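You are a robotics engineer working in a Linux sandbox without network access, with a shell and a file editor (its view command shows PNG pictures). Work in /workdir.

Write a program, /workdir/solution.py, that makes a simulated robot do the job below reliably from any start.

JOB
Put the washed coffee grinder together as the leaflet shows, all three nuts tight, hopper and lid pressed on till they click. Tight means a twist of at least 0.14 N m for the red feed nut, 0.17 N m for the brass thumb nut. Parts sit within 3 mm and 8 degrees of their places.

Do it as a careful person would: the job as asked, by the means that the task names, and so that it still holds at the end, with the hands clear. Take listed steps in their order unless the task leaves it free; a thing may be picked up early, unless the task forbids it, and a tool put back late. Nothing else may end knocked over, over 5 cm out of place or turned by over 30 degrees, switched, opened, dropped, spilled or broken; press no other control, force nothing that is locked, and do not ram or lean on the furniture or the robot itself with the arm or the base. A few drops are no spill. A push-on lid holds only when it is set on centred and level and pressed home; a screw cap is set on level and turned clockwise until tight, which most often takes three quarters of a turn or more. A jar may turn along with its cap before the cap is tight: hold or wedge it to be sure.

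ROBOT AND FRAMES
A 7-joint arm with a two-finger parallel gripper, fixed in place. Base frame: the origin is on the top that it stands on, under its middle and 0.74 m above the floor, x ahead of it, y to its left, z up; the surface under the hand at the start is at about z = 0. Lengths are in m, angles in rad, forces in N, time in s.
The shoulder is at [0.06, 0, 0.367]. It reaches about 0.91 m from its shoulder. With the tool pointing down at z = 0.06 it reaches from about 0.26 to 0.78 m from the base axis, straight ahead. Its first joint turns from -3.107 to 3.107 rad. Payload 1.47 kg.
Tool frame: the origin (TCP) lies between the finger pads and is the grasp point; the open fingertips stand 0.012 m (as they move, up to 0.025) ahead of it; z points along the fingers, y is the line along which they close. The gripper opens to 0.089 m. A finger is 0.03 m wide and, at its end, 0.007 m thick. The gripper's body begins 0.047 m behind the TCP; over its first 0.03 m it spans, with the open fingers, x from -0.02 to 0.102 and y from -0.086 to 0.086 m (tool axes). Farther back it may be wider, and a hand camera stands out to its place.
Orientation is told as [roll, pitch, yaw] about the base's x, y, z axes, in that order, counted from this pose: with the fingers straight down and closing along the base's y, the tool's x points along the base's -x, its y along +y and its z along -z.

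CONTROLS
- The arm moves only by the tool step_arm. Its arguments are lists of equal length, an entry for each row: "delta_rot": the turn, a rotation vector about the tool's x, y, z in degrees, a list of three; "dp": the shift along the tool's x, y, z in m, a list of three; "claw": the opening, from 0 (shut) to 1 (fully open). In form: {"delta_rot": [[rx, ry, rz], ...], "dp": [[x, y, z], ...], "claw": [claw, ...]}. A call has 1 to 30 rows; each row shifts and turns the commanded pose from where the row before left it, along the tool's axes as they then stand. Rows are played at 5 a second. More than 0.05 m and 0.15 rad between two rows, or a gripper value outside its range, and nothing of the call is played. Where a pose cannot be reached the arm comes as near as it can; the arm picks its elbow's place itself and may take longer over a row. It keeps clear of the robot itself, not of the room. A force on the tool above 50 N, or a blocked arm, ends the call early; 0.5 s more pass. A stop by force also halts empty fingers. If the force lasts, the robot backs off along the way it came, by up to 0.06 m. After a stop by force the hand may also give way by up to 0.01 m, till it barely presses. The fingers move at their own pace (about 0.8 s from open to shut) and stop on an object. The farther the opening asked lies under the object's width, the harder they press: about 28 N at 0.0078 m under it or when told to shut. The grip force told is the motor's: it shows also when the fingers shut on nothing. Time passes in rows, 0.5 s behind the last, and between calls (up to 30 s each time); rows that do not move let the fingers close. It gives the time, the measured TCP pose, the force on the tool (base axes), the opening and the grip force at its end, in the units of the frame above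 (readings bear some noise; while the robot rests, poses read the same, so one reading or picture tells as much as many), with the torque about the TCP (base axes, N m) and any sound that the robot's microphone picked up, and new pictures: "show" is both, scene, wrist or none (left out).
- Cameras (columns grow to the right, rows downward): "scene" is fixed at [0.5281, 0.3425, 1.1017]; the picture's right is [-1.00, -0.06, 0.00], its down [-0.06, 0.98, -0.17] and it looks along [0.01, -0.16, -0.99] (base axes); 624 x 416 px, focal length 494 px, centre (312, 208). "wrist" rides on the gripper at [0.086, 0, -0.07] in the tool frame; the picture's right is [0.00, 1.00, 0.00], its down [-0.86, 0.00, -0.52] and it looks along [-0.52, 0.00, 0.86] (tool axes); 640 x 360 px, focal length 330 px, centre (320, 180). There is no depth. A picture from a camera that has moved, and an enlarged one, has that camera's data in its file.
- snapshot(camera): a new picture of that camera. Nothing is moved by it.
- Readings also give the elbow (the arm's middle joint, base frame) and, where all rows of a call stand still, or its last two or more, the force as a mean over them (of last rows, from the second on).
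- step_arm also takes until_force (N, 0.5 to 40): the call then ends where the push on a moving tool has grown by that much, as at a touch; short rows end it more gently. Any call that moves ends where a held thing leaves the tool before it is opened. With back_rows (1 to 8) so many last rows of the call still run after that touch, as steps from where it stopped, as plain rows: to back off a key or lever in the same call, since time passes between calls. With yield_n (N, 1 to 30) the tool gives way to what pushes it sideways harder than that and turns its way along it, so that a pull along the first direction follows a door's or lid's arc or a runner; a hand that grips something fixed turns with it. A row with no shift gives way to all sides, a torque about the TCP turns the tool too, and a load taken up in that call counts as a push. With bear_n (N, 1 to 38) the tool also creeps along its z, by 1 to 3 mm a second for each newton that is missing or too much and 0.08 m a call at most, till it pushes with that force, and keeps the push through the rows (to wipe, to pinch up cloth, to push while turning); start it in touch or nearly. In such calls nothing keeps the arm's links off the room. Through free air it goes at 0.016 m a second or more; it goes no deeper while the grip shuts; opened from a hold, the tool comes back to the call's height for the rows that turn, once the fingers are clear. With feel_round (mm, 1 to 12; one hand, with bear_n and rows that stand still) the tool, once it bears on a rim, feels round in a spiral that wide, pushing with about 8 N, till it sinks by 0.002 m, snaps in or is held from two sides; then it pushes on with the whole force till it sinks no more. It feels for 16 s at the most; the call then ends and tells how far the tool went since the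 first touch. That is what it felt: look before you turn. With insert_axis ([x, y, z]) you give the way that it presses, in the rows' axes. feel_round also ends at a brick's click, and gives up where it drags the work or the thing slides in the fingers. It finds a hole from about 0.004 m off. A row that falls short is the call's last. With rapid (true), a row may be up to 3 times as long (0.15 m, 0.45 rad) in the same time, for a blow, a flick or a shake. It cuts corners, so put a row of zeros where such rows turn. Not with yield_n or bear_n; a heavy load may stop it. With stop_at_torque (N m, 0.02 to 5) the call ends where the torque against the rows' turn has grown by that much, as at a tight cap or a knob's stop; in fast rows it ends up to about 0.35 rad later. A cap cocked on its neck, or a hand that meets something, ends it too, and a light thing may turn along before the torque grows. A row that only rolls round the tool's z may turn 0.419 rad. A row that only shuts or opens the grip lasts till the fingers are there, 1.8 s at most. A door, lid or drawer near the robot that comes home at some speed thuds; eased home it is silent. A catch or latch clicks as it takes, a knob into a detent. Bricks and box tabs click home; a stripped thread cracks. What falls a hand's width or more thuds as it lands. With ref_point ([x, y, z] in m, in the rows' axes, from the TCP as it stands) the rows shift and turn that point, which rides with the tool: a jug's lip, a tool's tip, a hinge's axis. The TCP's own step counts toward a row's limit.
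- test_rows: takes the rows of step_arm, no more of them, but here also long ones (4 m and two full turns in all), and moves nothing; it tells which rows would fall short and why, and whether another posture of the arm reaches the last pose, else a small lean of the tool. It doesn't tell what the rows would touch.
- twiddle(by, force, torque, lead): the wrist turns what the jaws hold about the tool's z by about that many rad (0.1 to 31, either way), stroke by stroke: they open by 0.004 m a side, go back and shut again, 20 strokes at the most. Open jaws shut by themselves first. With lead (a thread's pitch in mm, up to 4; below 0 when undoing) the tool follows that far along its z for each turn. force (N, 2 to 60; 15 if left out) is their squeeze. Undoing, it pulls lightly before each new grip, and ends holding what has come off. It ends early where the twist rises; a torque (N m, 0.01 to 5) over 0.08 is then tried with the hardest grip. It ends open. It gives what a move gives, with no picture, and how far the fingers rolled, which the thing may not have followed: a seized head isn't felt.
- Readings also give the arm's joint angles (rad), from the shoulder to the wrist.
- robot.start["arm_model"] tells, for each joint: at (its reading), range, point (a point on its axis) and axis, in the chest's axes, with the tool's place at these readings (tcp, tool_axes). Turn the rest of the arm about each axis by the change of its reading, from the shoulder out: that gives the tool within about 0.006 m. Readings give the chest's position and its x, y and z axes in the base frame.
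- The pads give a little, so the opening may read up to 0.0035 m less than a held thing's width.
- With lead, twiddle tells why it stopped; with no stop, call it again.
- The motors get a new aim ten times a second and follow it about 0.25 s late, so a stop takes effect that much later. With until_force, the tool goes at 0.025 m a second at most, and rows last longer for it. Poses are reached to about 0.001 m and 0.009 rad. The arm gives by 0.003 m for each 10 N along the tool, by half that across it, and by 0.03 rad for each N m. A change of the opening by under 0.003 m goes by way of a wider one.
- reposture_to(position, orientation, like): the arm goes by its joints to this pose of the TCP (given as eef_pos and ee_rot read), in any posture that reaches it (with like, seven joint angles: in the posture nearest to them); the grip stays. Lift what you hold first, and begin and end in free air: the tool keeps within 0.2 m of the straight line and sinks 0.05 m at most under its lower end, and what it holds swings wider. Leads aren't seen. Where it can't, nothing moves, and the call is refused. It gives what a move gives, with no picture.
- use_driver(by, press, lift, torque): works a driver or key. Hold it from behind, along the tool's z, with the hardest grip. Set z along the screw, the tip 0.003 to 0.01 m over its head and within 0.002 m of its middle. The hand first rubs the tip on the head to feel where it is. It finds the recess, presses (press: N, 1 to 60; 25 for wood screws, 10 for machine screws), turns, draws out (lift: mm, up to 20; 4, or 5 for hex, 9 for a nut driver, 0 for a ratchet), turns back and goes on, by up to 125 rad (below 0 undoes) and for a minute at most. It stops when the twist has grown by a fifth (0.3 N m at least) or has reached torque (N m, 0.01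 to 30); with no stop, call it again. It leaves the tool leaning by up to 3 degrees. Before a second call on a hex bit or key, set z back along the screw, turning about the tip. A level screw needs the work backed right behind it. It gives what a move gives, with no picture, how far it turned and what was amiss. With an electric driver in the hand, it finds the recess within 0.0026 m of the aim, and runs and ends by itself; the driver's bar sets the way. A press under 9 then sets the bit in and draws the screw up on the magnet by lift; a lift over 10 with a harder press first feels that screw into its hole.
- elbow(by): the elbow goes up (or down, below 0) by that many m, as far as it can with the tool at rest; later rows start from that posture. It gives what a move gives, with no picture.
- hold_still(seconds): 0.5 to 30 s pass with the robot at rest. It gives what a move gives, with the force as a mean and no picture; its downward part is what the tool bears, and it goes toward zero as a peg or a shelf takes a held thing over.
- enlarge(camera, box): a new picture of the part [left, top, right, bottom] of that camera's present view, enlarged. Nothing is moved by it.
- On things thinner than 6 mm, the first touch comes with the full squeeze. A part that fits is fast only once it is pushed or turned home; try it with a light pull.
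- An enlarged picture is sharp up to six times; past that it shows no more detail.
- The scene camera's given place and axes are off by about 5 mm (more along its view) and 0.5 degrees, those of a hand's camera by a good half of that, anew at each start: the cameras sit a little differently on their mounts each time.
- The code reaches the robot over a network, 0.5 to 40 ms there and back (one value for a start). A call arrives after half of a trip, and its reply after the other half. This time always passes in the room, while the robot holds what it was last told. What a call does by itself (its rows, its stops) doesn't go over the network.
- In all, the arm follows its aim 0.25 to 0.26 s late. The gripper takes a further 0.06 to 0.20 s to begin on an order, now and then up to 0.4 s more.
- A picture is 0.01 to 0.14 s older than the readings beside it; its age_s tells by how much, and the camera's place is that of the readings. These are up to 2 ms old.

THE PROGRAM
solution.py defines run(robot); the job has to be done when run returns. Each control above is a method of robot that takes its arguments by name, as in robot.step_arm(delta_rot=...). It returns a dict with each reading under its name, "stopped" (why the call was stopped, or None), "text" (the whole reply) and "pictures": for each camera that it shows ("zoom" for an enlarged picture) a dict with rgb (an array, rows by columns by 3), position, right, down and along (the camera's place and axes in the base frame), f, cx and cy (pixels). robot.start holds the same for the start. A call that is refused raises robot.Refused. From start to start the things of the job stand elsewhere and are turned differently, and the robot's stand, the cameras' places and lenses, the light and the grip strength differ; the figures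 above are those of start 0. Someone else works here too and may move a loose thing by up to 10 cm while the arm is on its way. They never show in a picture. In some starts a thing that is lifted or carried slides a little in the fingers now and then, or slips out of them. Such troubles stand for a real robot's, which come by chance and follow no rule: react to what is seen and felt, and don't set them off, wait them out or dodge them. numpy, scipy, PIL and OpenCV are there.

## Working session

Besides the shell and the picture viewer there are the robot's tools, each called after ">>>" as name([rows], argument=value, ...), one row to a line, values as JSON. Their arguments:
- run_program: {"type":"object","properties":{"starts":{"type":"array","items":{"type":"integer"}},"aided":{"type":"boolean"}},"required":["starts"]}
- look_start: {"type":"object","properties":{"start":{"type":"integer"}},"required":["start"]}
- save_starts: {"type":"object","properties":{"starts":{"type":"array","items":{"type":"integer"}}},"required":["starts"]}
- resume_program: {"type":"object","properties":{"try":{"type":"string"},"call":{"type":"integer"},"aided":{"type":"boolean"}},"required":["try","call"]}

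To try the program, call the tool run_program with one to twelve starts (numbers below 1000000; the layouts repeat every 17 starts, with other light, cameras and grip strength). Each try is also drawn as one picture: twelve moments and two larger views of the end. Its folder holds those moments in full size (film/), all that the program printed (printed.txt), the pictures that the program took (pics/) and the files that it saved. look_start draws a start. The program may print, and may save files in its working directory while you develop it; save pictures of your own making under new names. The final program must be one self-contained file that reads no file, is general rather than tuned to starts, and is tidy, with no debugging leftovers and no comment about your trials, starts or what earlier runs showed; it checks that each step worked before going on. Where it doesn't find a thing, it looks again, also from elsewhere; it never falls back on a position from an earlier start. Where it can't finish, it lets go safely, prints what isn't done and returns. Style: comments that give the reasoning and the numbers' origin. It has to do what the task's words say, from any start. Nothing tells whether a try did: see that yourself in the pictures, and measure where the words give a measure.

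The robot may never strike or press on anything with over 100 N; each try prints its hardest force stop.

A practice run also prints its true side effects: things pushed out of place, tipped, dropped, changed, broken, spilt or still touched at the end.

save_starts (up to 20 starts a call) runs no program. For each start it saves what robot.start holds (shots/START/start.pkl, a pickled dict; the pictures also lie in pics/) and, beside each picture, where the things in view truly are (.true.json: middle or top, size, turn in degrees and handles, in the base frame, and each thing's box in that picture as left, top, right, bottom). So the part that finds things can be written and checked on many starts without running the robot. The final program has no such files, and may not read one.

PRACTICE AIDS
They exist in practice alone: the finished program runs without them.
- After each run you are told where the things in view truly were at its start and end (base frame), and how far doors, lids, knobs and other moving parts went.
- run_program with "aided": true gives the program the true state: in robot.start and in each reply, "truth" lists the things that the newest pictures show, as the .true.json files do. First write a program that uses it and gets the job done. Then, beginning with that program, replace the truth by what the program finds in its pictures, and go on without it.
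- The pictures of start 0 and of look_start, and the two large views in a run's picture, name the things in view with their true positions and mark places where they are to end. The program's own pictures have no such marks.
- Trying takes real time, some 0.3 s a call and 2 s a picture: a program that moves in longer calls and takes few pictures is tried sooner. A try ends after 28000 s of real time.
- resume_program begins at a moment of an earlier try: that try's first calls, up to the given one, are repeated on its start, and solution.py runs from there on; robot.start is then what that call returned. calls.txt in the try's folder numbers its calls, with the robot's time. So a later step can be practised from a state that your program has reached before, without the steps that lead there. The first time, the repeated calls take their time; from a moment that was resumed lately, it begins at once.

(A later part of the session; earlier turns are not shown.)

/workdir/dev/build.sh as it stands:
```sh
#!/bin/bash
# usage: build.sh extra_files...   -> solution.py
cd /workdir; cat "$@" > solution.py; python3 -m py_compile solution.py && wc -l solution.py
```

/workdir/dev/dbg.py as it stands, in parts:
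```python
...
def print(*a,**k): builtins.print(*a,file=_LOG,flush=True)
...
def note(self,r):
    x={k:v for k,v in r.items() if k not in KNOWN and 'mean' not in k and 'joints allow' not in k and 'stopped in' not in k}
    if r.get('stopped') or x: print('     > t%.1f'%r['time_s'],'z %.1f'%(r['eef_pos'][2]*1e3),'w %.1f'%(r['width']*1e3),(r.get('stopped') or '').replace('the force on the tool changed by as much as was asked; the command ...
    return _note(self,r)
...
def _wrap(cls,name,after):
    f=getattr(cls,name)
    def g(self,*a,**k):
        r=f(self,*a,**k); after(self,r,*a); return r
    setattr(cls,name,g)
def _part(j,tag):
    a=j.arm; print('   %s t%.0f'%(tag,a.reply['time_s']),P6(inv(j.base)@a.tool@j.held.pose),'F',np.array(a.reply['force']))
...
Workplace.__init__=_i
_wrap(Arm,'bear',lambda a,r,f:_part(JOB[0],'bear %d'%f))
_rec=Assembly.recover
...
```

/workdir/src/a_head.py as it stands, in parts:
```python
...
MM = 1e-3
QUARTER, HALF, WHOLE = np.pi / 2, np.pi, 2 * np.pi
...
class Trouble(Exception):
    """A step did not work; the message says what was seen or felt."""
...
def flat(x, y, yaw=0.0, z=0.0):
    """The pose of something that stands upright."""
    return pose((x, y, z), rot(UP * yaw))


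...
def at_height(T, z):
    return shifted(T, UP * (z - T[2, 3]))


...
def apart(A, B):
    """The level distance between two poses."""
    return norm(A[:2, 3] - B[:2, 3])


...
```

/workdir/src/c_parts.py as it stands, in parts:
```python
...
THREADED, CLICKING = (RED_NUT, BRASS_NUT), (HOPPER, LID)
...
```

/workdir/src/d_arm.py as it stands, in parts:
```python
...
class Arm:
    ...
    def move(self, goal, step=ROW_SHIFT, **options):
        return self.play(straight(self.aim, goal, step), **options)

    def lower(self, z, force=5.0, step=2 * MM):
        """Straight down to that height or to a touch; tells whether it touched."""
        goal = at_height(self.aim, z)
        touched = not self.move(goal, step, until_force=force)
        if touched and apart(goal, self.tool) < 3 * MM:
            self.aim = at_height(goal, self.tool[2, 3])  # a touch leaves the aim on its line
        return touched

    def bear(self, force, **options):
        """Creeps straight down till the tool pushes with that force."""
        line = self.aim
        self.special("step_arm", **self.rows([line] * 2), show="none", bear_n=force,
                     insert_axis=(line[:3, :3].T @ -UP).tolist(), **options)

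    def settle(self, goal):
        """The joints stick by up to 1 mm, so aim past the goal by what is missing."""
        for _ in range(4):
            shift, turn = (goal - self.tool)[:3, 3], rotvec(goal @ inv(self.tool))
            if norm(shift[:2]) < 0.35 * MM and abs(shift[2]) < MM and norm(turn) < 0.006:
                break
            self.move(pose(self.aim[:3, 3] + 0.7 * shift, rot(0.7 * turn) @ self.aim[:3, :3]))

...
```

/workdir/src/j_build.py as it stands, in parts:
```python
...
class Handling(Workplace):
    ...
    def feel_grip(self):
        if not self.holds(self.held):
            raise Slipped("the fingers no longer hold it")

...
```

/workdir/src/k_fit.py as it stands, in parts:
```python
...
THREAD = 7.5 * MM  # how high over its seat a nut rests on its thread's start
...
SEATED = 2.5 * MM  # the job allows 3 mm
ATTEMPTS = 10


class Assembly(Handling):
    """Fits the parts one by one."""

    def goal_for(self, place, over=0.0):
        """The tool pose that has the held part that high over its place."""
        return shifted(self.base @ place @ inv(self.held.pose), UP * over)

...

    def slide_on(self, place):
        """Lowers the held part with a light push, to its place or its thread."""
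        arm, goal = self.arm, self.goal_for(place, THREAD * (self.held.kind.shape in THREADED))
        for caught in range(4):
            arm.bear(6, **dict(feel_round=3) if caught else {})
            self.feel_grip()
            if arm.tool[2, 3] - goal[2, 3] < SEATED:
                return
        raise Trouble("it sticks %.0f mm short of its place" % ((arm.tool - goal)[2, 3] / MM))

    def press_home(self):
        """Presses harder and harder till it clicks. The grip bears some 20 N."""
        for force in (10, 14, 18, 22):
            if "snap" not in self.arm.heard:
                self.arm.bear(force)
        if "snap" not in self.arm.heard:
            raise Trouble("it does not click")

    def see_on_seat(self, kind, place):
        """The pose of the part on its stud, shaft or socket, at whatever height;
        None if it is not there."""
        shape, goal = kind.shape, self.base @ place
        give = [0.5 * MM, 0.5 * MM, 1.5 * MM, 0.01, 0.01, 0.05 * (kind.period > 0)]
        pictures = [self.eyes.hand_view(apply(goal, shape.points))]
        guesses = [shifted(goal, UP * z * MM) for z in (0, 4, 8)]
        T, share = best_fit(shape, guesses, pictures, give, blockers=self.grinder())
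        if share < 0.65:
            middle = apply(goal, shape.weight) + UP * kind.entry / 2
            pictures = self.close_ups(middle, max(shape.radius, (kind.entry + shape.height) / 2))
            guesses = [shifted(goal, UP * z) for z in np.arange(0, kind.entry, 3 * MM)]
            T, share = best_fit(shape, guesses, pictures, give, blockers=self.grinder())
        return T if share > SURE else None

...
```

```bash
cd /workdir; python3 - <<'E'
import re
p='src/k_fit.py'; s=open(p).read()
a=s.index('    def slide_on(self, place):'); b=s.index('    def see_on_seat(')
s=s[:a]+'''    def slide_on(self, place):
        """Lowers the held part with a light push, to its place, its thread or
        its catch. Where it sticks, it is lifted and tried a little to one side."""
        arm, shape = self.arm, self.held.kind.shape
        line = goal = self.goal_for(place, THREAD * (shape in THREADED))
        asides, lowest = iter(ASIDES), arm.tool[2, 3]
        while True:
            arm.lower(goal[2, 3] - 4 * MM, force=6)
            self.feel_grip()
            z = arm.tool[2, 3]
            if z - goal[2, 3] < SEATED + 1.5 * MM * (shape in CLICKING):
                return
            # Rubbing feels like a touch too: while it gains, it is only straightened up.
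            if z > lowest - MM:
                aside = next(asides, None)
                if aside is None:
                    raise Trouble("it sticks %.0f mm short of its place" % ((z - goal[2, 3]) / MM))
                line = self.goal_for(place @ aside)
                arm.move(at_height(arm.aim, z + 2.5 * MM))
            lowest = min(lowest, z)
            arm.settle(at_height(line, arm.aim[2, 3]))

    def press_home(self):
        """Presses harder and harder till it clicks. The grip bears some 20 N."""
        arm = self.arm
        for force in (10, 14, 17, 20):
            if "snap" not in arm.heard:
                arm.lower(arm.tool[2, 3] - 0.012, force, step=MM)
        if "snap" not in arm.heard:
            raise Trouble("it does not click")

'''+s[b:]
s=s.replace('''ATTEMPTS = 10
''','''ATTEMPTS = 10
# The holes have some 0.7 mm of play, so rings of tries 0.9 mm apart leave no gap.
ASIDES = [flat(r * MM * np.cos(k * WHOLE / n), r * MM * np.sin(k * WHOLE / n))
          for r, n in ((0.9, 5), (1.8, 9)) for k in range(0, 2 * n, 2)]
''')
open(p,'w').write(s)
p='src/d_arm.py'; s=open(p).read()
a=s.index('    def bear(self'); b=s.index('    def settle(')
s=s[:a]+s[b:]
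open(p,'w').write(s)
p='dev/dbg.py'; s=open(p).read()
s=s.replace("_wrap(Arm,'bear',lambda a,r,f:_part(JOB[0],'bear %d'%f))","_wrap(Arm,'lower',lambda a,r,*k:JOB[0].held and JOB[0].base is not None and apart(a.tool,JOB[0].base)<.12 and _part(JOB[0],'lowered'))")
s=s.replace("if r.get('stopped') or x: print(","if (r.get('stopped') and 'as much as was asked' not in r['stopped']) or x: print(")
s+='''_ph=Assembly.press_home
def _pull(self):
    _ph(self); a=self.arm; z=a.tool[2,3]
    if PULL:
        ok=a.move(at_height(a.aim,z+0.006),0.0005,until_force=3); _part(self,'PULL free=%s dz %.1f'%(ok,(a.tool[2,3]-z)*1e3))
        a.heard=''; a.lower(z-0.004,4,MM); _part(self,'back '+a.heard)
        if ok: _ph(self)
PULL=False
Assembly.press_home=_pull
'''
open(p,'w').write(s)
E
echo "PULL=True" > dev/x_pull.py; dev/build.sh src/*.py dev/dbg.py dev/x_pull.py
```

```text
2007 solution.py
```

>>> run_program(starts=[0,12,5,8])

```text
start 0: the program ran to its end; ended at 1226 s after 852 calls; force stops 0; side effects: none; picture: runs/020_start0/film.png
truly, at the start (base frame, m): grinder base middle [0.371, 0.076, 0.068], turned 91.0 degrees; grounds sweeper middle [0.544, 0.2, 0.01], turned 5.0 degrees; cone burr middle [0.615, 0.178, 0.009], turned -43.0 degrees; spacer sleeve middle [0.458, 0.223, 0.01], turned -65.0 degrees; spacer sleeve middle [0.366, 0.218, 0.01], turned -15.0 degrees; burr carrier middle [0.507, 0.041, 0.017], turned 107.0 degrees; ring burr middle [0.842, 0.0, 0.011], turned 112.0 degrees; throat plate middle [0.681, 0.007, 0.011], turned 109.0 degrees; orange scale ring middle [0.444, -0.115, 0.007], turned -146.0 degrees; grounds chute middle [0.409, -0.041, 0.016], turned 111.0 degrees; red feed nut middle [0.691, 0.17, 0.01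], turned 111.0 degrees; brass thumb nut middle [0.219, 0.128, 0.008], turned -148.0 degrees; brass thumb nut middle [0.204, -0.045, 0.008], turned 1.0 degrees; bean hopper middle [0.203, 0.299, 0.034], turned -81.0 degrees; grinder lid middle [0.294, 0.217, 0.013], turned -6.0 degrees; leaflet middle [0.733, -0.214, 0.133], turned -176.0 degrees
truly, at the end (base frame, m): grinder base middle [0.372, 0.075, 0.068], turned 91.0 degrees; cone burr middle [0.37, 0.076, 0.099], turned 1.0 degrees; burr carrier middle [0.37, 0.075, 0.099], turned -89.0 degrees; ring burr middle [0.369, 0.076, 0.105], turned 91.0 degrees; throat plate middle [0.595, 0.015, 0.011], turned 114.0 degrees; orange scale ring middle [0.444, -0.115, 0.007], turned -146.0 degrees; grounds chute middle [0.437, 0.076, 0.054], turned 91.0 degrees; red feed nut middle [0.37, 0.075, 0.117], turned 96.0 degrees; brass thumb nut middle [0.219, 0.128, 0.008], turned -148.0 degrees; brass thumb nut middle [0.204, -0.045, 0.008], turned 1.0 degrees; bean hopper middle [0.203, 0.299, 0.034], turned -81.0 degrees; grinder lid middle [0.294, 0.217, 0.013], turned -6.0 degrees

start 12: the program ran to its end; ended at 920 s after 413 calls; force stops 0; side effects: grinder nut1 is still touched; picture: runs/020_start12/film.png
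truly, at the start (base frame, m): grinder base middle [0.375, -0.121, 0.068], turned -48.0 degrees; grounds sweeper middle [0.268, -0.224, 0.01], turned 68.0 degrees; cone burr middle [0.666, -0.356, 0.009], turned -37.0 degrees; spacer sleeve middle [0.439, -0.01, 0.01], turned 106.0 degrees; spacer sleeve middle [0.413, 0.035, 0.01], turned 153.0 degrees; burr carrier middle [0.593, -0.178, 0.017], turned -10.0 degrees; ring burr middle [0.716, -0.255, 0.011], turned -166.0 degrees; throat plate middle [0.521, -0.311, 0.011], turned 117.0 degrees; orange scale ring middle [0.171, -0.078, 0.007], turned -157.0 degrees; grounds chute middle [0.363, 0.101, 0.016], turned -15.0 degrees; red feed nut middle [0.5, -0.115, 0.01], turned -63.0 degrees; brass thumb nut middle [0.312, 0.132, 0.008], turned 47.0 degrees; brass thumb nut middle [0.285, -0.038, 0.008], turned -45.0 degrees; bean hopper middle [0.313, 0.034, 0.034], turned 167.0 degrees; grinder lid middle [0.169, 0.167, 0.013], turned 157.0 degrees
truly, at the end (base frame, m): grinder base middle [0.375, -0.121, 0.068], turned -48.0 degrees; spacer sleeve middle [0.336, -0.075, 0.08], turned 59.0 degrees; burr carrier middle [0.376, -0.12, 0.099], turned -47.0 degrees; ring burr middle [0.377, -0.12, 0.105], turned 132.0 degrees; throat plate middle [0.377, -0.12, 0.127], turned 132.0 degrees; orange scale ring middle [0.171, -0.078, 0.007], turned -157.0 degrees; red feed nut middle [0.376, -0.12, 0.117], turned -124.0 degrees; brass thumb nut middle [0.312, 0.132, 0.008], turned 47.0 degrees; brass thumb nut middle [0.28, -0.019, 0.1], turned -45.0 degrees; bean hopper middle [0.313, 0.034, 0.034], turned 167.0 degrees; grinder lid middle [0.169, 0.167, 0.013], turned 157.0 degrees

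start 5: the program ran to its end; ended at 1455 s after 810 calls; force stops 8, the hardest at 61 N; side effects: grinder lid is still touched; picture: runs/020_start5/film.png
truly, at the start (base frame, m): grinder base middle [0.403, -0.266, 0.068], turned 137.0 degrees; grounds sweeper middle [0.716, -0.311, 0.01], turned 154.0 degrees; cone burr middle [0.487, -0.201, 0.009], turned 85.0 degrees; spacer sleeve middle [0.459, 0.056, 0.01], turned -123.0 degrees; spacer sleeve middle [0.511, -0.248, 0.01], turned 105.0 degrees; burr carrier middle [0.62, -0.2, 0.017], turned 157.0 degrees; ring burr middle [0.673, -0.461, 0.011], turned 169.0 degrees; throat plate middle [0.58, -0.374, 0.011], turned -59.0 degrees; orange scale ring middle [0.357, -0.012, 0.007], turned -11.0 degrees; grounds chute middle [0.276, -0.169, 0.016], turned -138.0 degrees; red feed nut middle [0.804, -0.324, 0.01], turned -39.0 degrees; brass thumb nut middle [0.442, -0.115, 0.008], turned -54.0 degrees; brass thumb nut middle [0.187, 0.159, 0.008], turned -65.0 degrees; bean hopper middle [0.572, -0.051, 0.034], turned 44.0 degrees; grinder lid middle [0.284, 0.144, 0.013], turned 11.0 degrees
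truly, at the end (base frame, m): grinder base middle [0.403, -0.266, 0.068], turned 137.0 degrees; grounds chute middle [0.448, -0.218, 0.054], turned 137.0 degrees; brass thumb nut middle [0.358, -0.227, 0.13], turned -151.0 degrees; bean hopper middle [0.585, -0.229, 0.034], turned 24.0 degrees; grinder lid middle [0.585, -0.229, 0.074], turned -39.0 degrees; leaflet middle [0.456, -0.582, 0.133], turned 134.0 degrees

start 8: the program ran to its end; ended at 407 s after 321 calls; force stops 0; side effects: none; picture: runs/020_start8/film.png
truly, at the start (base frame, m): grinder base middle [0.399, -0.184, 0.068], turned 103.0 degrees; grounds sweeper middle [0.744, -0.197, 0.01], turned -47.0 degrees; cone burr middle [0.519, -0.4, 0.009], turned 155.0 degrees; spacer sleeve middle [0.304, 0.184, 0.01], turned -50.0 degrees; spacer sleeve middle [0.245, -0.053, 0.01], turned -43.0 degrees; burr carrier middle [0.625, -0.132, 0.017], turned -150.0 degrees; ring burr middle [0.812, -0.271, 0.011], turned 178.0 degrees; throat plate middle [0.574, -0.321, 0.011], turned -42.0 degrees; orange scale ring middle [0.352, 0.082, 0.007], turned 29.0 degrees; grounds chute middle [0.335, -0.006, 0.016], turned -105.0 degrees; red feed nut middle [0.673, -0.224, 0.01], turned -165.0 degrees; brass thumb nut middle [0.17, 0.281, 0.008], turned -37.0 degrees; brass thumb nut middle [0.548, -0.048, 0.008], turned 177.0 degrees; bean hopper middle [0.262, 0.148, 0.034], turned 38.0 degrees; grinder lid middle [0.463, 0.004, 0.013], turned 178.0 degrees
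truly, at the end (base frame, m): grinder base middle [0.399, -0.184, 0.068], turned 103.0 degrees; grounds sweeper middle [0.744, -0.197, 0.01], turned -47.0 degrees; cone burr middle [0.519, -0.4, 0.009], turned 155.0 degrees; spacer sleeve middle [0.304, 0.184, 0.01], turned -50.0 degrees; spacer sleeve middle [0.245, -0.053, 0.01], turned -43.0 degrees; burr carrier middle [0.625, -0.132, 0.017], turned -150.0 degrees; ring burr middle [0.812, -0.271, 0.011], turned 178.0 degrees; throat plate middle [0.574, -0.321, 0.011], turned -42.0 degrees; orange scale ring middle [0.352, 0.082, 0.007], turned 29.0 degrees; grounds chute middle [0.254, -0.239, 0.016], turned 39.0 degrees; red feed nut middle [0.673, -0.224, 0.01], turned -165.0 degrees; brass thumb nut middle [0.17, 0.281, 0.008], turned -37.0 degrees; brass thumb nut middle [0.548, -0.048, 0.008], turned 177.0 degrees; bean hopper middle [0.262, 0.148, 0.034], turned 38.0 degrees; grinder lid middle [0.463, 0.004, 0.013], turned 178.0 degrees; leaflet middle [0.417, -0.515, 0.133], turned 138.0 degrees
```

```bash
cd /workdir; for s in 8 0; do echo "=== $s"; cut -c1-170 runs/020_start$s/log.txt | grep -v "fit_mount" | head -150; done
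```

```text
=== 8
   survey t18 wall 50 #14 p [380.7 -28.2 206.3] err [0.1 0.  0.1] w 88.7 F [-0.4 -0.8 -0.5] tw -0.0 lean 0.3 q7 0.0
   base [ 398.3  -182.51    0.  ] r[  0.    -0.   103.08] parts 14
   calibrated t60 wall 107 #44 p [ 397.7 -184.3  163.9] err [-0.37  0.15 -1.1 ] w 88.7 F [ 0.2  0.9 -0.1] tw 2.3 lean 0.0 q7 -2.3
   base [ 398.04 -184.43    0.  ] r[ -0.    0.  103.1] mount [ 0.6  -1.34 -5.88] r[-0.1  -0.07  0.11] [ 0.26  1.92 -0.  ]
   fit9 measure share 0.84 delta [-0.03  0.01  0.  ] r[-0.   -0.   -0.06] 
   picked grounds chute t78 wall 130 #55 p [336.4  -5.  136.4] err [ 1.1   0.63 -0.39] w 28.0 F [ 0.2  0.3 -0.6] tw -0.2 lean 0.0 q7 0.2
   fit10 look_in_hand share 0.72 delta [-0.21 -0.07  0.1 ] r[ 0.01 -0.26  0.39] 
   set down tilt 0 t91 wall 154 #62 p [ 248.5 -235.9  137. ] err [-0.9 -1.8  0.3] w 38.9 F [ 0.1 -0.2 -0.3] tw 1.5 lean 0.0 q7 -1.3
   fit11 measure share 0.45 delta [-0.01  0.01 -0.  ] r[0.   0.   0.16] 
grounds chute: it is no longer where it was
   recover t100 wall 166 #68 p [ 249.5 -238.6  137.1] err [-0.9  0.9  0. ] w 38.9 F [ 0.4 -0.6  0.6] tw -1.6 lean 0.0 q7 1.7
     > t114.3 z 135.9 w 38.9 stopped in row 14: the arm was blocked (forearm on something outside); the commanded pose is now the measured one {'the forearm leant on some
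grounds chute: the hand did not get there: stopped in row 14: the arm was blocked (forearm on something outside); the commanded pose is now the measured one
   recover t114 wall 184 #74 p [ 241.4 -238.1  135.9] err [0. 0. 0.] w 38.9 F [-0.2  0.6 -0.6] tw 1.4 lean 0.3 q7 -1.3
     > t117.8 z 201.4 w 38.9  {'hardest press of base, trunk or arm so far': '33 N', 'stops so far': 1}
     > t118.8 z 201.4 w 38.9  {'hardest press of base, trunk or arm so far': '33 N', 'stops so far': 1}
     > t126.6 z 126.0 w 38.9  {'hardest press of base, trunk or arm so far': '33 N', 'stops so far': 1}
     > t127.6 z 125.9 w 38.9  {'hardest press of base, trunk or arm so far': '33 N', 'stops so far': 1}
     > t134.0 z 129.7 w 38.9  {'hardest press of base, trunk or arm so far': '33 N', 'stops so far': 1}
     > t135.0 z 129.8 w 38.9  {'hardest press of base, trunk or arm so far': '33 N', 'stops so far': 1}
   fit12 examine share 0.86 delta [-0.27  0.17 -0.55] r[-0.45 -0.13  0.31] tilt 0
     > t139.4 z 136.4 w 38.9  {'hardest press of base, trunk or arm so far': '33 N', 'stops so far': 1}
     > t140.5 z 136.4 w 38.9  {'hardest press of base, trunk or arm so far': '33 N', 'stops so far': 1}
     > t142.1 z 136.4 w 38.9  {'hardest press of base, trunk or arm so far': '33 N', 'stops so far': 1}
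   fit13 measure share 0.93 delta [0.03 0.03 0.  ] r[0.   0.   0.02] 
     > t143.0 z 136.5 w 38.9  {'hardest press of base, trunk or arm so far': '33 N', 'stops so far': 1}
     > t147.2 z 47.1 w 38.9  {'hardest press of base, trunk or arm so far': '33 N', 'stops so far': 1}
     > t147.9 z 44.2 w 38.9  {'hardest press of base, trunk or arm so far': '33 N', 'stops so far': 1}
     > t148.6 z 44.2 w 38.9  {'hardest press of base, trunk or arm so far': '33 N', 'stops so far': 1}
     > t149.3 z 43.9 w 38.9  {'hardest press of base, trunk or arm so far': '33 N', 'stops so far': 1}
     > t150.1 z 45.3 w 38.9  {'hardest press of base, trunk or arm so far': '33 N', 'stops so far': 1}
     > t150.8 z 45.5 w 38.9  {'hardest press of base, trunk or arm so far': '33 N', 'stops so far': 1}
     > t152.6 z 45.5 w 28.2  {'hardest press of base, trunk or arm so far': '33 N', 'stops so far': 1}
     > t154.1 z 137.2 w 28.2  {'hardest press of base, trunk or arm so far': '33 N', 'stops so far': 1}
   picked grounds chute t154 wall 225 #101 p [ 248.7 -233.9  137.2] err [-0.54  1.87  0.41] w 28.2 F [-0.1  0.8 -0.3] tw -1.6 lean 0.0 q7 1.6
     > t159.9 z 196.4 w 28.2  {'hardest press of base, trunk or arm so far': '33 N', 'stops so far': 1}
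     > t160.9 z 196.8 w 28.2  {'hardest press of base, trunk or arm so far': '33 N', 'stops so far': 1}
   fit14 fit_base share 0.70 delta [ 1.14  0.44 -0.  ] r[-0.   0.  -0.2] 
     > t162.4 z 126.2 w 28.2  {'hardest press of base, trunk or arm so far': '33 N', 'stops so far': 1}
     > t163.4 z 126.6 w 28.2  {'hardest press of base, trunk or arm so far': '33 N', 'stops so far': 1}
   fit15 look_in_hand share 0.67 delta [-0.27 -0.05  0.38] r[-0.02  0.11  0.32] 
     > t164.7 z 103.6 w 28.2  {'hardest press of base, trunk or arm so far': '33 N', 'stops so far': 1}
     > t165.4 z 104.8 w 28.2  {'hardest press of base, trunk or arm so far': '33 N', 'stops so far': 1}
   over t165 [ -0.14 -66.18  58.92] r[-0.22  0.02 -0.15] F [0.2 0.1 0.4]
     > t168.3 z 87.5 w 28.2 stopped in row 12: touch {'hardest press of base, trunk or arm so far': '33 N', 'stops so far': 1}
   lowered t168 [  0.26 -66.59  41.62] r[-0.11  0.02 -0.21] F [ 1.1 -0.4  1. ]
     > t169.0 z 87.5 w 28.2  {'hardest press of base, trunk or arm so far': '33 N', 'stops so far': 1}
     > t169.7 z 87.6 w 28.2  {'hardest press of base, trunk or arm so far': '33 N', 'stops so far': 1}
     > t170.4 z 87.6 w 28.2  {'hardest press of base, trunk or arm so far': '33 N', 'stops so far': 1}
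     > t171.2 z 87.4 w 28.2  {'hardest press of base, trunk or arm so far': '33 N', 'stops so far': 1}
     > t172.3 z 87.5 w 28.2 stopped in row 3: touch {'hardest press of base, trunk or arm so far': '33 N', 'stops so far': 1}
   lowered t172 [  0.08 -66.54  41.62] r[-0.22  0.02 -0.04] F [ 2.5  2.4 -0.8]
     > t173.1 z 90.0 w 28.2  {'hardest press of base, trunk or arm so far': '33 N', 'stops so far': 1}
     > t173.8 z 90.2 w 28.2  {'hardest press of base, trunk or arm so far': '33 N', 'stops so far': 1}
     > t174.5 z 90.3 w 28.2  {'hardest press of base, trunk or arm so far': '33 N', 'stops so far': 1}
     > t175.2 z 90.5 w 28.2  {'hardest press of base, trunk or arm so far': '33 N', 'stops so far': 1}
     > t175.9 z 90.0 w 28.2  {'hardest press of base, trunk or arm so far': '33 N', 'stops so far': 1}
     > t177.4 z 87.7 w 28.2 stopped in row 5: touch {'hardest press of base, trunk or arm so far': '33 N', 'stops so far': 1}
   lowered t177 [  0.68 -66.14  41.83] r[ 0.29 -0.09 -0.1 ] F [ 3.  -0.6 -1.3]
     > t178.1 z 89.6 w 28.2  {'hardest press of base, trunk or arm so far': '33 N', 'stops so far': 1}
     > t178.9 z 90.1 w 28.2  {'hardest press of base, trunk or arm so far': '33 N', 'stops so far': 1}
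     > t179.6 z 90.8 w 28.2  {'hardest press of base, trunk or arm so far': '33 N', 'stops so far': 1}
     > t180.3 z 90.9 w 28.2  {'hardest press of base, trunk or arm so far': '33 N', 'stops so far': 1}
     > t181.0 z 90.6 w 28.2  {'hardest press of base, trunk or arm so far': '33 N', 'stops so far': 1}
     > t182.4 z 87.5 w 28.2 stopped in row 4: touch {'hardest press of base, trunk or arm so far': '33 N', 'stops so far': 1}
   lowered t182 [ -0.04 -65.78  41.63] r[ 0.12 -0.2   0.08] F [ 1.5 -0.5  0.9]
     > t183.1 z 89.4 w 28.2  {'hardest press of base, trunk or arm so far': '33 N', 'stops so far': 1}
     > t183.8 z 90.1 w 28.2  {'hardest press of base, trunk or arm so far': '33 N', 'stops so far': 1}
     > t184.5 z 90.2 w 28.2  {'hardest press of base, trunk or arm so far': '33 N', 'stops so far': 1}
     > t186.0 z 87.6 w 28.2 stopped in row 5: touch {'hardest press of base, trunk or arm so far': '33 N', 'stops so far': 1}
   lowered t186 [  0.06 -66.57  41.72] r[-0.11  0.14 -0.04] F [-1.2 -0.8  0.1]
     > t186.7 z 88.9 w 28.2  {'hardest press of base, trunk or arm so far': '33 N', 'stops so far': 1}
     > t187.5 z 91.0 w 28.2  {'hardest press of base, trunk or arm so far': '33 N', 'stops so far': 1}
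     > t188.2 z 90.7 w 28.2  {'hardest press of base, trunk or arm so far': '33 N', 'stops so far': 1}
     > t188.9 z 90.3 w 28.2  {'hardest press of base, trunk or arm so far': '33 N', 'stops so far': 1}
     > t189.6 z 90.2 w 28.2  {'hardest press of base, trunk or arm so far': '33 N', 'stops so far': 1}
     > t190.9 z 87.6 w 28.2 stopped in row 4: touch {'hardest press of base, trunk or arm so far': '33 N', 'stops so far': 1}
   lowered t191 [ -0.1  -65.91  41.72] r[-0.17 -0.09 -0.04] F [2.7 2.1 0.3]
     > t191.7 z 89.2 w 28.2  {'hardest press of base, trunk or arm so far': '33 N', 'stops so far': 1}
     > t192.4 z 89.4 w 28.2  {'hardest press of base, trunk or arm so far': '33 N', 'stops so far': 1}
     > t193.1 z 89.4 w 28.2  {'hardest press of base, trunk or arm so far': '33 N', 'stops so far': 1}
     > t193.8 z 90.5 w 28.2  {'hardest press of base, trunk or arm so far': '33 N', 'stops so far': 1}
     > t194.6 z 90.4 w 28.2  {'hardest press of base, trunk or arm so far': '33 N', 'stops so far': 1}
     > t196.0 z 87.5 w 28.2 stopped in row 4: touch {'hardest press of base, trunk or arm so far': '33 N', 'stops so far': 1}
   lowered t196 [ -0.25 -66.25  41.63] r[ 0.29  0.03 -0.21] F [-2.   2.4  1.4]
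     > t196.7 z 87.9 w 28.2  {'hardest press of base, trunk or arm so far': '33 N', 'stops so far': 1}
     > t197.4 z 91.9 w 28.2  {'hardest press of base, trunk or arm so far': '33 N', 'stops so far': 1}
     > t198.1 z 90.7 w 28.2  {'hardest press of base, trunk or arm so far': '33 N', 'stops so far': 1}
     > t198.8 z 90.3 w 28.2  {'hardest press of base, trunk or arm so far': '33 N', 'stops so far': 1}
     > t199.6 z 90.4 w 28.2  {'hardest press of base, trunk or arm so far': '33 N', 'stops so far': 1}
     > t200.9 z 87.8 w 28.2 stopped in row 4: touch {'hardest press of base, trunk or arm so far': '33 N', 'stops so far': 1}
   lowered t201 [  0.62 -66.06  41.92] r[-0.4   0.42  0.08] F [ 1.3 -3.4  0. ]
     > t201.6 z 89.7 w 28.2  {'hardest press of base, trunk or arm so far': '33 N', 'stops so far': 1}
     > t202.3 z 90.7 w 28.2  {'hardest press of base, trunk or arm so far': '33 N', 'stops so far': 1}
     > t203.1 z 90.7 w 28.2  {'hardest press of base, trunk or arm so far': '33 N', 'stops so far': 1}
     > t203.8 z 90.7 w 28.2  {'hardest press of base, trunk or arm so far': '33 N', 'stops so far': 1}
     > t204.5 z 90.9 w 28.2  {'hardest press of base, trunk or arm so far': '33 N', 'stops so far': 1}
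     > t206.1 z 87.4 w 28.2 stopped in row 5: touch {'hardest press of base, trunk or arm so far': '33 N', 'stops so far': 1}
   lowered t206 [  0.78 -65.71  41.52] r[-0.11  0.14  0.08] F [ 0.1 -1.8  0.7]
     > t206.8 z 89.3 w 28.2  {'hardest press of base, trunk or arm so far': '33 N', 'stops so far': 1}
     > t207.6 z 89.4 w 28.2  {'hardest press of base, trunk or arm so far': '33 N', 'stops so far': 1}
     > t208.3 z 89.5 w 28.2  {'hardest press of base, trunk or arm so far': '33 N', 'stops so far': 1}
     > t209.0 z 89.6 w 28.2  {'hardest press of base, trunk or arm so far': '33 N', 'stops so far': 1}
     > t209.7 z 89.6 w 28.2  {'hardest press of base, trunk or arm so far': '33 N', 'stops so far': 1}
     > t211.1 z 87.4 w 28.2 stopped in row 4: touch {'hardest press of base, trunk or arm so far': '33 N', 'stops so far': 1}
   lowered t211 [  0.13 -65.75  41.53] r[ 0.06 -0.26 -0.15] F [1.1 0.8 0.6]
     > t211.8 z 89.3 w 28.2  {'hardest press of base, trunk or arm so far': '33 N', 'stops so far': 1}
     > t212.5 z 90.0 w 28.2  {'hardest press of base, trunk or arm so far': '33 N', 'stops so far': 1}
     > t213.3 z 89.9 w 28.2  {'hardest press of base, trunk or arm so far': '33 N', 'stops so far': 1}
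     > t214.1 z 89.5 w 28.2  {'hardest press of base, trunk or arm so far': '33 N', 'stops so far': 1}
     > t214.8 z 89.6 w 28.2  {'hardest press of base, trunk or arm so far': '33 N', 'stops so far': 1}
     > t216.1 z 87.7 w 28.2 stopped in row 4: touch {'hardest press of base, trunk or arm so far': '33 N', 'stops so far': 1}
   lowered t216 [ -0.25 -66.85  41.83] r[ 0.06  0.02 -0.21] F [-0.3  1.6  0.6]
     > t216.8 z 89.7 w 28.2  {'hardest press of base, trunk or arm so far': '33 N', 'stops so far': 1}
     > t217.6 z 89.9 w 28.2  {'hardest press of base, trunk or arm so far': '33 N', 'stops so far': 1}
     > t218.3 z 90.1 w 28.2  {'hardest press of base, trunk or arm so far': '33 N', 'stops so far': 1}
     > t219.0 z 90.2 w 28.2  {'hardest press of base, trunk or arm so far': '33 N', 'stops so far': 1}
     > t219.7 z 90.3 w 28.2  {'hardest press of base, trunk or arm so far': '33 N', 'stops so far': 1}
     > t221.1 z 87.2 w 28.2 stopped in row 4: touch {'hardest press of base, trunk or arm so far': '33 N', 'stops so far': 1}
   lowered t221 [  0.79 -66.69  41.33] r[ 0.18  0.03 -0.04] F [-3.1 -1.   0.2]
     > t221.8 z 88.5 w 28.2  {'hardest press of base, trunk or arm so far': '33 N', 'stops so far': 1}
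     > t222.6 z 90.1 w 28.2  {'hardest press of base, trunk or arm so far': '33 N', 'stops so far': 1}
     > t223.3 z 90.3 w 28.2  {'hardest press of base, trunk or arm so far': '33 N', 'stops so far': 1}
     > t224.0 z 90.5 w 28.2  {'hardest press of base, trunk or arm so far': '33 N', 'stops so far': 1}
     > t224.7 z 90.6 w 28.2  {'hardest press of base, trunk or arm so far': '33 N', 'stops so far': 1}
     > t226.1 z 87.5 w 28.2 stopped in row 4: touch {'hardest press of base, trunk or arm so far': '33 N', 'stops so far': 1}
   lowered t226 [  0.93 -66.43  41.62] r[-0.22  0.02  0.19] F [ 0.1 -0.5 -0.6]
     > t226.8 z 90.3 w 28.2  {'hardest press of base, trunk or arm so far': '33 N', 'stops so far': 1}
     > t227.5 z 90.5 w 28.2  {'hardest press of base, trunk or arm so far': '33 N', 'stops so far': 1}
     > t228.3 z 90.2 w 28.2  {'hardest press of base, trunk or arm so far': '33 N', 'stops so far': 1}
     > t229.0 z 90.3 w 28.2  {'hardest press of base, trunk or arm so far': '33 N', 'stops so far': 1}
     > t229.7 z 90.3 w 28.2  {'hardest press of base, trunk or arm so far': '33 N', 'stops so far': 1}
     > t231.2 z 87.5 w 28.2 stopped in row 5: touch {'hardest press of base, trunk or arm so far': '33 N', 'stops so far': 1}
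   lowered t231 [ -0.1  -65.96  41.62] r[-0.22 -0.09  0.08] F [ 0.   1.8 -0.2]
     > t231.9 z 89.4 w 28.2  {'hardest press of base, trunk or arm so far': '33 N', 'stops so far': 1}
     > t232.6 z 89.8 w 28.2  {'hardest press of base, trunk or arm so far': '33 N', 'stops so far': 1}
     > t233.3 z 89.3 w 28.2  {'hardest press of base, trunk or arm so far': '33 N', 'stops so far': 1}
     > t234.1 z 89.7 w 28.2  {'hardest press of base, trunk or arm so far': '33 N', 'stops so far': 1}
     > t234.8 z 89.7 w 28.2  {'hardest press of base, trunk or arm so far': '33 N', 'stops so far': 1}
     > t236.2 z 87.4 w 28.2 stopped in row 5: touch {'hardest press of base, trunk or arm so far': '33 N', 'stops so far': 1}
   lowered t236 [  0.   -66.17  41.53] r[ 0.06 -0.09 -0.04] F [-1.1  1.5  0.9]
     > t237.1 z 89.6 w 28.2  {'hardest press of base, trunk or arm so far': '33 N', 'stops so far': 1}
     > t237.8 z 89.6 w 28.2  {'hardest press of base, trunk or arm so far': '33 N', 'stops so far': 1}
     > t238.6 z 89.8 w 28.2  {'hardest press of base, trunk or arm so far': '33 N', 'stops so far': 1}
     > t239.3 z 90.0 w 28.2  {'hardest press of base, trunk or arm so far': '33 N', 'stops so far': 1}
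     > t240.0 z 89.6 w 28.2  {'hardest press of base, trunk or arm so far': '33 N', 'stops so far': 1}
     > t241.4 z 87.3 w 28.2 stopped in row 4: touch {'hardest press of base, trunk or arm so far': '33 N', 'stops so far': 1}
   lowered t241 [  0.21 -66.76  41.43] r[ 0.41 -0.09 -0.1 ] F [-3.5 -0.8  1.3]
grounds chute: it sticks 3 mm short of its place
   recover t241 wall 326 #197 p [ 464.  -169.    87.3] err [-1.73 -1.22  0.  ] w 28.2 F [-3.5 -0.8  1.3] tw 0.6 lean -0.0 q7 -0.5
=== 0
   survey t4 wall 29 #10 p [365.5 -52.8 369.3] err [0. 0. 0.] w 89.0 F [-0.8  0.3  0.9] tw 0.0 lean -0.0 q7 0.0
   base [374.81  79.98  -0.  ] r[ 0.   -0.   90.48] parts 14
   calibrated t53 wall 90 #40 p [370.3  75.2 165.4] err [ 0.67 -0.33  0.4 ] w 89.0 F [ 0.7  0.5 -0.3] tw 2.3 lean 0.0 q7 -2.2
   base [369.66  75.53   0.  ] r[ 0.    0.   90.58] mount [ 0.73 -2.96  2.9 ] r[-0.46  0.03  0.05] [ 5.15  4.45 -0.  ]
   fit9 measure share 0.92 delta [-0.01  0.04 -0.  ] r[-0.   -0.   -0.08] 
   picked grounds chute t76 wall 122 #55 p [411.7 -47.  118.7] err [ 0.13  1.59 -0.85] w 37.6 F [ 0.6  0.  -0.3] tw -1.1 lean -0.1 q7 0.8
   fit10 look_in_hand share 0.89 delta [-0.03  0.84  0.25] r[-0.12  0.08 -0.34] 
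   set down tilt 0 t88 wall 142 #62 p [ 316.  -162.4  122.4] err [-1.5 -1.4  0.6] w 48.6 F [-0.1  0.4 -0.6] tw -0.0 lean -0.1 q7 0.0
   fit11 measure share 0.90 delta [0. 0. 0.] r[0.   0.   0.08] 
   picked grounds chute t107 wall 165 #77 p [ 317.7 -162.2  139. ] err [0.41 0.06 2.21] w 28.0 F [-0.9 -0.5 -0.4] tw 1.6 lean 0.0 q7 -1.4
   fit12 fit_base share 0.63 delta [ 0.51  0.22 -0.  ] r[ 0.   -0.    0.01] 
   fit13 look_in_hand share 0.88 delta [-0.24  0.02  0.26] r[-0.04 -0.1   0.04] 
   over t117 [  0.15 -65.68  58.55] r[ 0.1  -0.07  0.27] F [-0.9  0.  -0.1]
   lowered t120 [ -0.25 -65.87  37.75] r[ 0.1  -0.07  0.16] F [-0.1  1.4 -0.4]
   fit14 see_on_seat share 0.87 delta [ 0.12 -0.29 -0.33] r[ 0.37 -0.07 -0.02] 
   put on t123 wall 195 #91 p [436.4  75.2 118.9] err [-0.52 -2.69 -0.8 ] w 32.9 F [-0.1 -0.8  0.2] tw -0.2 lean -0.0 q7 0.1
fitted: grounds chute
   fit15 measure share 0.89 delta [0. 0. 0.] r[-0.  0. -0.] 
   picked grounds sweeper t140 wall 215 #103 p [544.1 198.9 129.1] err [-0.21 -1.29  2.12] w 20.8 F [0.2 0.1 0.1] tw -0.0 lean 0.0 q7 0.0
   fit16 fit_base share 0.63 delta [ 0.01  0.17 -0.  ] r[ 0.    0.   -0.05] 
   fit17 look_in_hand share 0.85 delta [-0.12  0.    0.17] r[-0.04 -0.3  -0.69] 
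   over t149 [ -0.04  -0.14 123.33] r[ -0.12  -0.35 -89.77] F [-0.2 -0.1  0.2]
   lowered t152 [  0.36  -0.24 103.33] r[ -0.12  -0.35 -89.77] F [ 0.4 -0.5 -0.6]
   lowered t158 [ 0.16 -0.17 69.83] r[ -0.15   0.1  -90.17] F [0.1 0.  0.3]
   fit18 see_on_seat share 0.94 delta [0.5  0.25 0.01] r[-0.01  0.08 -0.53] 
   put on t162 wall 235 #122 p [367.8  75.6 140.4] err [-1.87  0.81  0.9 ] w 26.5 F [1.4 0.2 0.5] tw 0.0 lean 0.0 q7 -0.0
fitted: grounds sweeper
   fit19 measure share 0.71 delta [-0.03  0.    0.  ] r[ 0.    0.   -0.03] 
   picked cone burr t181 wall 252 #137 p [613.8 178.3 119.2] err [-1.03  0.68  1.06] w 30.4 F [-0.6  0.8 -0.9] tw -0.1 lean 0.0 q7 0.1
   fit20 fit_base share 0.84 delta [0.23 0.08 0.  ] r[ 0.    0.   -0.11] 
   fit21 look_in_hand share 0.23 delta [ 0.29  0.24 -0.07] r[ 0.04 -0.01  0.17] 
   fit22 look_in_hand share 0.72 delta [-0.41  0.03  3.87] r[-0.09 -0.41  0.94] 
   fit23 look_in_hand share 0.66 delta [ 0.12 -0.02 -0.16] r[ 0.04 -0.4   0.12] 
   over t193 [ -0.11  -0.3  124.09] r[-0.04  0.03  0.05] F [ 0.7 -0.5 -0.5]
   lowered t197 [ 0.39 -0.4  89.89] r[-0.04  0.03  0.05] F [-0.7 -0.9  0.7]
   fit24 see_on_seat share 0.71 delta [-0.26  0.2   0.23] r[-0.21 -0.03  0.35] 
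   put on t201 wall 276 #154 p [368.5  74.8 157.6] err [-1.31  0.46  0.1 ] w 36.6 F [ 0.   0.4 -1. ] tw 0.8 lean 0.0 q7 -0.8
fitted: cone burr
   fit25 measure share 0.86 delta [ 0.03  0.03 -0.  ] r[0. 0. 0.] 
   picked red feed nut t219 wall 290 #167 p [687.9 171.3 122.9] err [-3.46  1.4   1.93] w 21.8 F [-0.4 -0.1 -0.4] tw -0.0 lean 0.0 q7 0.0
   fit26 fit_base share 0.66 delta [ 0.02  0.15 -0.  ] r[ 0.   -0.    0.06] 
   fit27 look_in_hand share 0.85 delta [-0.2   0.    0.28] r[ 0.11 -0.22  0.  ] 
   over t229 [ -0.1    0.03 123.72] r[  0.23   0.15 -90.3 ] F [-0.8  0.1  0.2]
   lowered t231 [ -0.09  -0.09 115.02] r[  0.06   0.25 -90.19] F [0.4 0.3 1. ]
   fit28 see_on_seat share 0.84 delta [0.01 0.08 7.23] r[ 0.14 -0.12  0.  ] 
   put on t235 wall 304 #183 p [368.6  76.4 175.2] err [ 0.34  0.81 -1.3 ] w 27.8 F [ 0.3  0.4 -0.9] tw 0.0 lean -0.0 q7 -0.0
     > t302.0 z 140.8 w 32.6  {'fingers rolled': 18.5, 'strokes': 7}
     > t370.4 z 137.1 w 32.6  {'fingers rolled': 18.85, 'strokes': 7}
     > t390.1 z 136.9 w 32.6 the twist at the wrist rose to the torque asked for {'fingers rolled': 0.367, 'strokes': 2}
   fit29 see_on_seat share 0.84 delta [-0.01  0.14 -0.28] r[-0.13 -0.11  0.  ] 
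   tight t393 wall 544 #197 p [369.9  75.  183.7] err [ 0.4  -0.5  -0.03] w 32.6 F [ 0.4  0.3 -0.5] tw -0.0 lean 0.0 q7 -0.0
fitted: red feed nut
   fit30 measure share 0.92 delta [0.   0.07 0.  ] r[-0.  0. -0.] 
   picked spacer sleeve t412 wall 570 #212 p [366.  216.7 121.8] err [-0.42 -1.31 -0.2 ] w 18.0 F [0.  0.2 0.1] tw 1.0 lean -0.0 q7 -0.9
   fit31 fit_base share 0.83 delta [ 0.04  0.05 -0.  ] r[-0.    0.    0.12] 
   fit32 look_in_hand share 0.87 delta [-0.86 -0.03  0.77] r[ 0.03 -0.56  0.  ] 
   over t423 [-59.78  -0.51 138.32] r[   0.3    -0.09 -150.06] F [ 0.9 -0.1  0.3]
   lowered t426 [-59.98   0.09 116.92] r[   0.3    -0.09 -150.06] F [-1.7 -1.   0.3]
   lowered t427 [-59.88   0.19 116.92] r[   0.3    -0.09 -150.06] F [-0.3 -1.1  0.3]
   lowered t432 [-60.52   0.02 117.02] r[  -0.34   -0.11 -149.95] F [-1.6  1.1  0.9]
   lowered t437 [-59.95   0.12 116.82] r[   0.2     0.28 -150.4 ] F [-4.3 -3.   0.5]
   lowered t442 [-60.37   0.07 117.12] r[   0.06   -0.08 -149.66] F [-1.7 -0.2  0.1]
   lowered t447 [-60.06   0.33 117.22] r[  -0.06    0.37 -150.01] F [-1.2 -1.  -0.1]
   lowered t451 [-60.01   0.69 116.52] r[  -0.21    0.33 -150.01] F [-1.2 -0.4 -1.3]
   lowered t456 [-60.68   0.16 116.82] r[   0.34    0.07 -150.23] F [-2.   1.   1.6]
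   lowered t460 [-60.35  -0.92 118.72] r[  -0.02    0.22 -149.89] F [-1.5 -1.  -0.2]
   lowered t466 [-59.69  -0.16 117.02] r[  -0.17    0.18 -150.06] F [ 0.  -0.8  0.4]
   lowered t471 [-60.34   0.53 116.82] r[  -0.45   -0.3  -150.07] F [ 1.6  0.  -0.4]
   lowered t476 [-61.35   0.3  116.92] r[  -0.13    0.03 -150.06] F [0.6 4.1 0.2]
   lowered t481 [-60.72  -0.64 117.02] r[   0.09    0.41 -150.06] F [-2.3  0.   0.9]
   lowered t486 [-60.08  -0.85 116.92] r[  -0.19   -0.06 -150.29] F [-1.  -0.5 -0.1]
   lowered t491 [-60.01   0.09 116.92] r[  -0.32   -0.18 -149.89] F [-0.9 -1.1  0.6]
   lowered t496 [-60.4    0.71 117.52] r[  -0.07   -0.2  -150.01] F [3.2 1.1 0.4]
spacer sleeve: it sticks 48 mm short of its place
   recover t496 wall 758 #308 p [369.8  15.3 148.3] err [1.57 1.3  0.  ] w 18.0 F [3.2 1.1 0.4] tw 0.5 lean 0.0 q7 -0.5
   fit33 look_in_hand share 0.88 delta [-0.35  0.    0.07] r[-0.03 -0.38 -0.  ] 
   set down tilt 0 t512 wall 785 #317 p [ 335.7 -125.9  120.9] err [-0.07 -0.31 -0.8 ] w 30.0 F [ 0.1 -0.7  0.4] tw 0.0 lean 0.0 q7 0.0
   fit34 measure share 0.90 delta [0.04 0.02 0.  ] r[-0.  0. -0.] 
   picked spacer sleeve t532 wall 809 #332 p [459.8 221.9 122.7] err [ 1.56 -1.26  0.7 ] w 17.5 F [-0.4 -0.1  0.2] tw 0.0 lean 0.0 q7 0.1
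   fit35 fit_base share 0.83 delta [ 0.56 -0.12 -0.  ] r[-0.   -0.    0.52] 
   fit36 look_in_hand share 0.84 delta [-0.83 -0.03  0.74] r[-0.05 -0.52  0.  ] 
   over t541 [-59.85  -0.18 138.05] r[  0.05  -0.34 -90.  ] F [-0.4  0.3  0.2]
   lowered t550 [-60.35  -0.38  69.05] r[  0.05  -0.34 -90.  ] F [ 0.2 -0.3  0. ]
   fit37 see_on_seat share 0.91 delta [1.11 0.07 0.46] r[-0.33  0.66  0.  ] 
   put on t553 wall 847 #348 p [371.   15.9 176.9] err [ 1.51 -0.26 -1.3 ] w 23.7 F [ 0.  -0.9  0.3] tw 0.5 lean 0.0 q7 -0.5
fitted: spacer sleeve
   fit38 measure share 0.96 delta [ 0.04 -0.02  0.  ] r[0. 0. 0.] 
   picked spacer sleeve t572 wall 860 #363 p [ 337.  -127.5  121.9] err [ 0.4  -1.29 -0.1 ] w 17.6 F [-0.6  0.8 -0.4] tw 0.0 lean -0.0 q7 0.0
   fit39 fit_base share 0.63 delta [0.66 0.17 0.  ] r[-0.   -0.    0.35] 
   fit40 look_in_hand share 0.95 delta [-0.81 -0.    0.61] r[-0.04 -0.34 -0.  ] 
   over t583 [ 59.97   0.06 137.38] r[ -0.14  -0.11 -30.12] F [ 0.5 -0.3  0.3]
   lowered t584 [ 61.26  -0.95 135.48] r[ -0.14  -0.11 -30.23] F [-0.3  0.4  0.3]
   lowered t588 [ 60.48  -0.15 134.58] r[  0.22  -0.04 -30.  ] F [-0.1 -0.2  0.6]
   lowered t593 [ 61.47  -0.48 135.48] r[  0.04  -0.26 -30.  ] F [0.5 0.2 0. ]
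   lowered t600 [ 59.85   0.01 117.08] r[ -0.01  -0.22 -30.  ] F [-0.4 -0.2  0.8]
   lowered t606 [59.75  0.41 68.78] r[ -0.01  -0.22 -30.  ] F [-0.4  0.7  0.3]
   fit41 see_on_seat share 0.93 delta [0.01 0.65 1.38] r[-0.45  0.68 -0.  ] 
   put on t610 wall 898 #398 p [368.9 135.  178.1] err [ 1.   -3.19 -0.1 ] w 24.1 F [-1.2 -1.4  0.6] tw 0.2 lean 0.0 q7 -0.3
fitted: spacer sleeve
   fit42 measure share 0.78 delta [-0.  0. -0.] r[ 0.   -0.    0.01] 
   picked burr carrier t629 wall 912 #411 p [506.5  42.2 120.1] err [-0.34  0.69  0.77] w 57.1 F [ 0.1  0.1 -0.9] tw -1.4 lean 0.0 q7 1.4
   fit43 fit_base share 0.87 delta [ 0.36 -0.58 -0.  ] r[-0.   -0.    0.47] 
   fit44 look_in_hand share 0.76 delta [ 0.32 -0.01  0.04] r[ 0.   -0.29 -0.3 ] 
   over t642 [ -0.47  -0.28 130.06] r[  -0.01   -0.17 -179.94] F [-0.1 -0.2 -0.7]
   lowered t645 [ -0.92  -0.42 110.36] r[   0.17    0.   -179.94] F [0.6 0.  0. ]
   lowered t648 [ -0.65   0.21 107.36] r[  -0.28    0.46 -179.88] F [ 1.3 -1.2  0.7]
   lowered t652 [ -0.31   0.02 107.16] r[ -0.17   0.18 179.94] F [ 0.6 -4.3 -1.4]
   lowered t658 [-0.54 -0.16 89.86] r[   0.08   -0.44 -179.77] F [ 2.3  3.9 -2.1]
   lowered t663 [-0.77 -0.32 87.36] r[  0.01  -0.01 179.83] F [ 3.1  3.8 -1.8]
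   lowered t664 [-0.56 -0.23 82.16] r[ -0.35   0.36 179.83] F [ 2.9  2.9 -1. ]
   fit45 see_on_seat share 0.80 delta [ 0.19 -0.35  0.24] r[0.08 0.01 0.11] 
   put on t669 wall 978 #447 p [368.7  73.  165.2] err [-0.42  0.19 -0.3 ] w 63.5 F [-0.1 -0.6 -0.3] tw 1.3 lean 0.0 q7 -1.3
fitted: burr carrier
   fit46 measure share 0.84 delta [ 0.02  0.01 -0.  ] r[0.   0.   0.06] 
ring burr: the fingers met something on the way down
   recover t685 wall 991 #456 p [817.   -2.7 130.4] err [-0.08  0.74 -0.31] w 57.0 F [ 0.2 -0.2  0.7] tw 0.1 lean 0.3 q7 -0.2
   fit47 examine share 0.86 delta [-0.19  0.27  0.04] r[0.58 0.29 0.56] tilt 1
   fit48 measure share 0.87 delta [-0.  0.  0.] r[ 0.    0.   70.07] 
   picked ring burr t720 wall 1019 #483 p [804.7  -4.2 129.4] err [-0.26  0.8  -1.92] w 46.1 F [ 0.5  0.8 -1. ] tw 0.1 lean 0.4 q7 -0.3
   fit49 fit_base share 0.65 delta [ 0.94  0.01 -0.  ] r[ 0.   -0.    0.36] 
   fit50 look_in_hand share 0.79 delta [ 0.14 -0.01 -0.48] r[0.11 0.15 0.23] 
   over t731 [ -0.18   0.33 130.38] r[-0.08 -0.18 -0.03] F [-0.3 -0.1 -1.4]
   lowered t736 [ 0.12 -0.18 94.38] r[-0.08 -0.18 -0.03] F [0.3 0.2 0.5]
   fit51 see_on_seat share 0.81 delta [-0.23 -0.17  0.35] r[-0.51 -0.16  1.  ] 
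   put on t739 wall 1038 #499 p [371.   75.  165.2] err [ 0.18 -1.29 -0.1 ] w 51.0 F [ 0.1 -0.1  0.5] tw -0.5 lean 0.4 q7 1.6
fitted: ring burr
   fit52 measure share 0.77 delta [-0.   -0.01 -0.  ] r[ 0.  0. -0.] 
   picked throat plate t758 wall 1057 #514 p [678.3   7.4 125.1] err [-3.01  0.56  2.52] w 43.9 F [-0.7  0.7 -0.4] tw 0.1 lean -0.0 q7 -0.4
   fit53 fit_base share 0.60 delta [-0.27 -0.61 -0.  ] r[ 0.   -0.    1.21] 
throat plate: the base is not to be seen near where it was
   recover t780 wall 1101 #529 p [390.5   8.5 339.8] err [0.  0.1 0.1] w 43.7 F [ 0.1  0.1 -0.5] tw -1.3 lean -0.0 q7 1.6
   fit54 look_in_hand share 0.51 delta [-0.54  0.03  0.48] r[-0.01  0.06 -0.46] 
   fit55 look_in_hand share 0.53 delta [-0.74  0.01  0.68] r[ 0.06 -0.07 -0.41] 
   fit56 look_in_hand share 0.51 delta [-0.03 -0.    0.04] r[ 0.03 -0.02  0.02] 
   set down tilt 0 t797 wall 1130 #538 p [596.9  14.3 122.7] err [ 0.5 -0.1 -0.6] w 54.3 F [ 0.  -0.3 -0.3] tw 0.0 lean 0.0 q7 -0.4
   fit57 measure share 0.75 delta [-0.01 -0.    0.  ] r[0. 0. 0.] 
   picked throat plate t810 wall 1148 #550 p [597.3  12.  122.9] err [ 1.17 -1.78  0.32] w 43.2 F [-0.2 -0.6 -0.3] tw 0.0 lean -0.0 q7 -0.4
   fit58 fit_base share 0.54 delta [ 0.22 -0.48 -0.  ] r[ 0.   -0.    1.49] 
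throat plate: the base is not to be seen near where it was
   recover t832 wall 1193 #565 p [392.2   8.8 338.5] err [0.82 0.26 0.07] w 43.2 F [0.2 0.  0.2] tw -1.3 lean -0.0 q7 1.6
   fit59 look_in_hand share 0.40 delta [ 0.77 -0.01  0.3 ] r[ 0.02 -0.54 -0.98] 
   fit60 look_in_hand share 0.75 delta [-0.39  0.    2.5 ] r[-0.05  1.03 -1.97] 
   fit61 look_in_hand share 0.73 delta [-0.03 -0.02  0.02] r[-0.1   0.08 -0.09] 
   set down tilt 0 t849 wall 1223 #574 p [597.8  15.4 125. ] err [ 2.4 -0.3  0.7] w 54.3 F [ 0.3 -0.5  0. ] tw 0.0 lean -0.0 q7 -0.3
   fit62 measure share 0.76 delta [ 0.   -0.03  0.  ] r[0. 0. 0.] 
   picked throat plate t865 wall 1242 #588 p [595.   14.9 124.3] err [-1.67 -0.14  1.72] w 44.2 F [-0.2  0.3 -0.7] tw 0.1 lean 0.0 q7 -0.4
   fit63 fit_base share 0.55 delta [ 0.33 -1.    0.  ] r[ 0.   -0.    1.42] 
throat plate: the base is not to be seen near where it was
   recover t886 wall 1280 #603 p [390.5   9.5 338.6] err [-0.88  0.96  0.17] w 44.2 F [-0.3  0.  -0.1] tw -1.3 lean 0.0 q7 1.5
   fit64 look_in_hand share 0.73 delta [-0.52  0.01  0.31] r[-0.18 -0.04 -0.16] 
```

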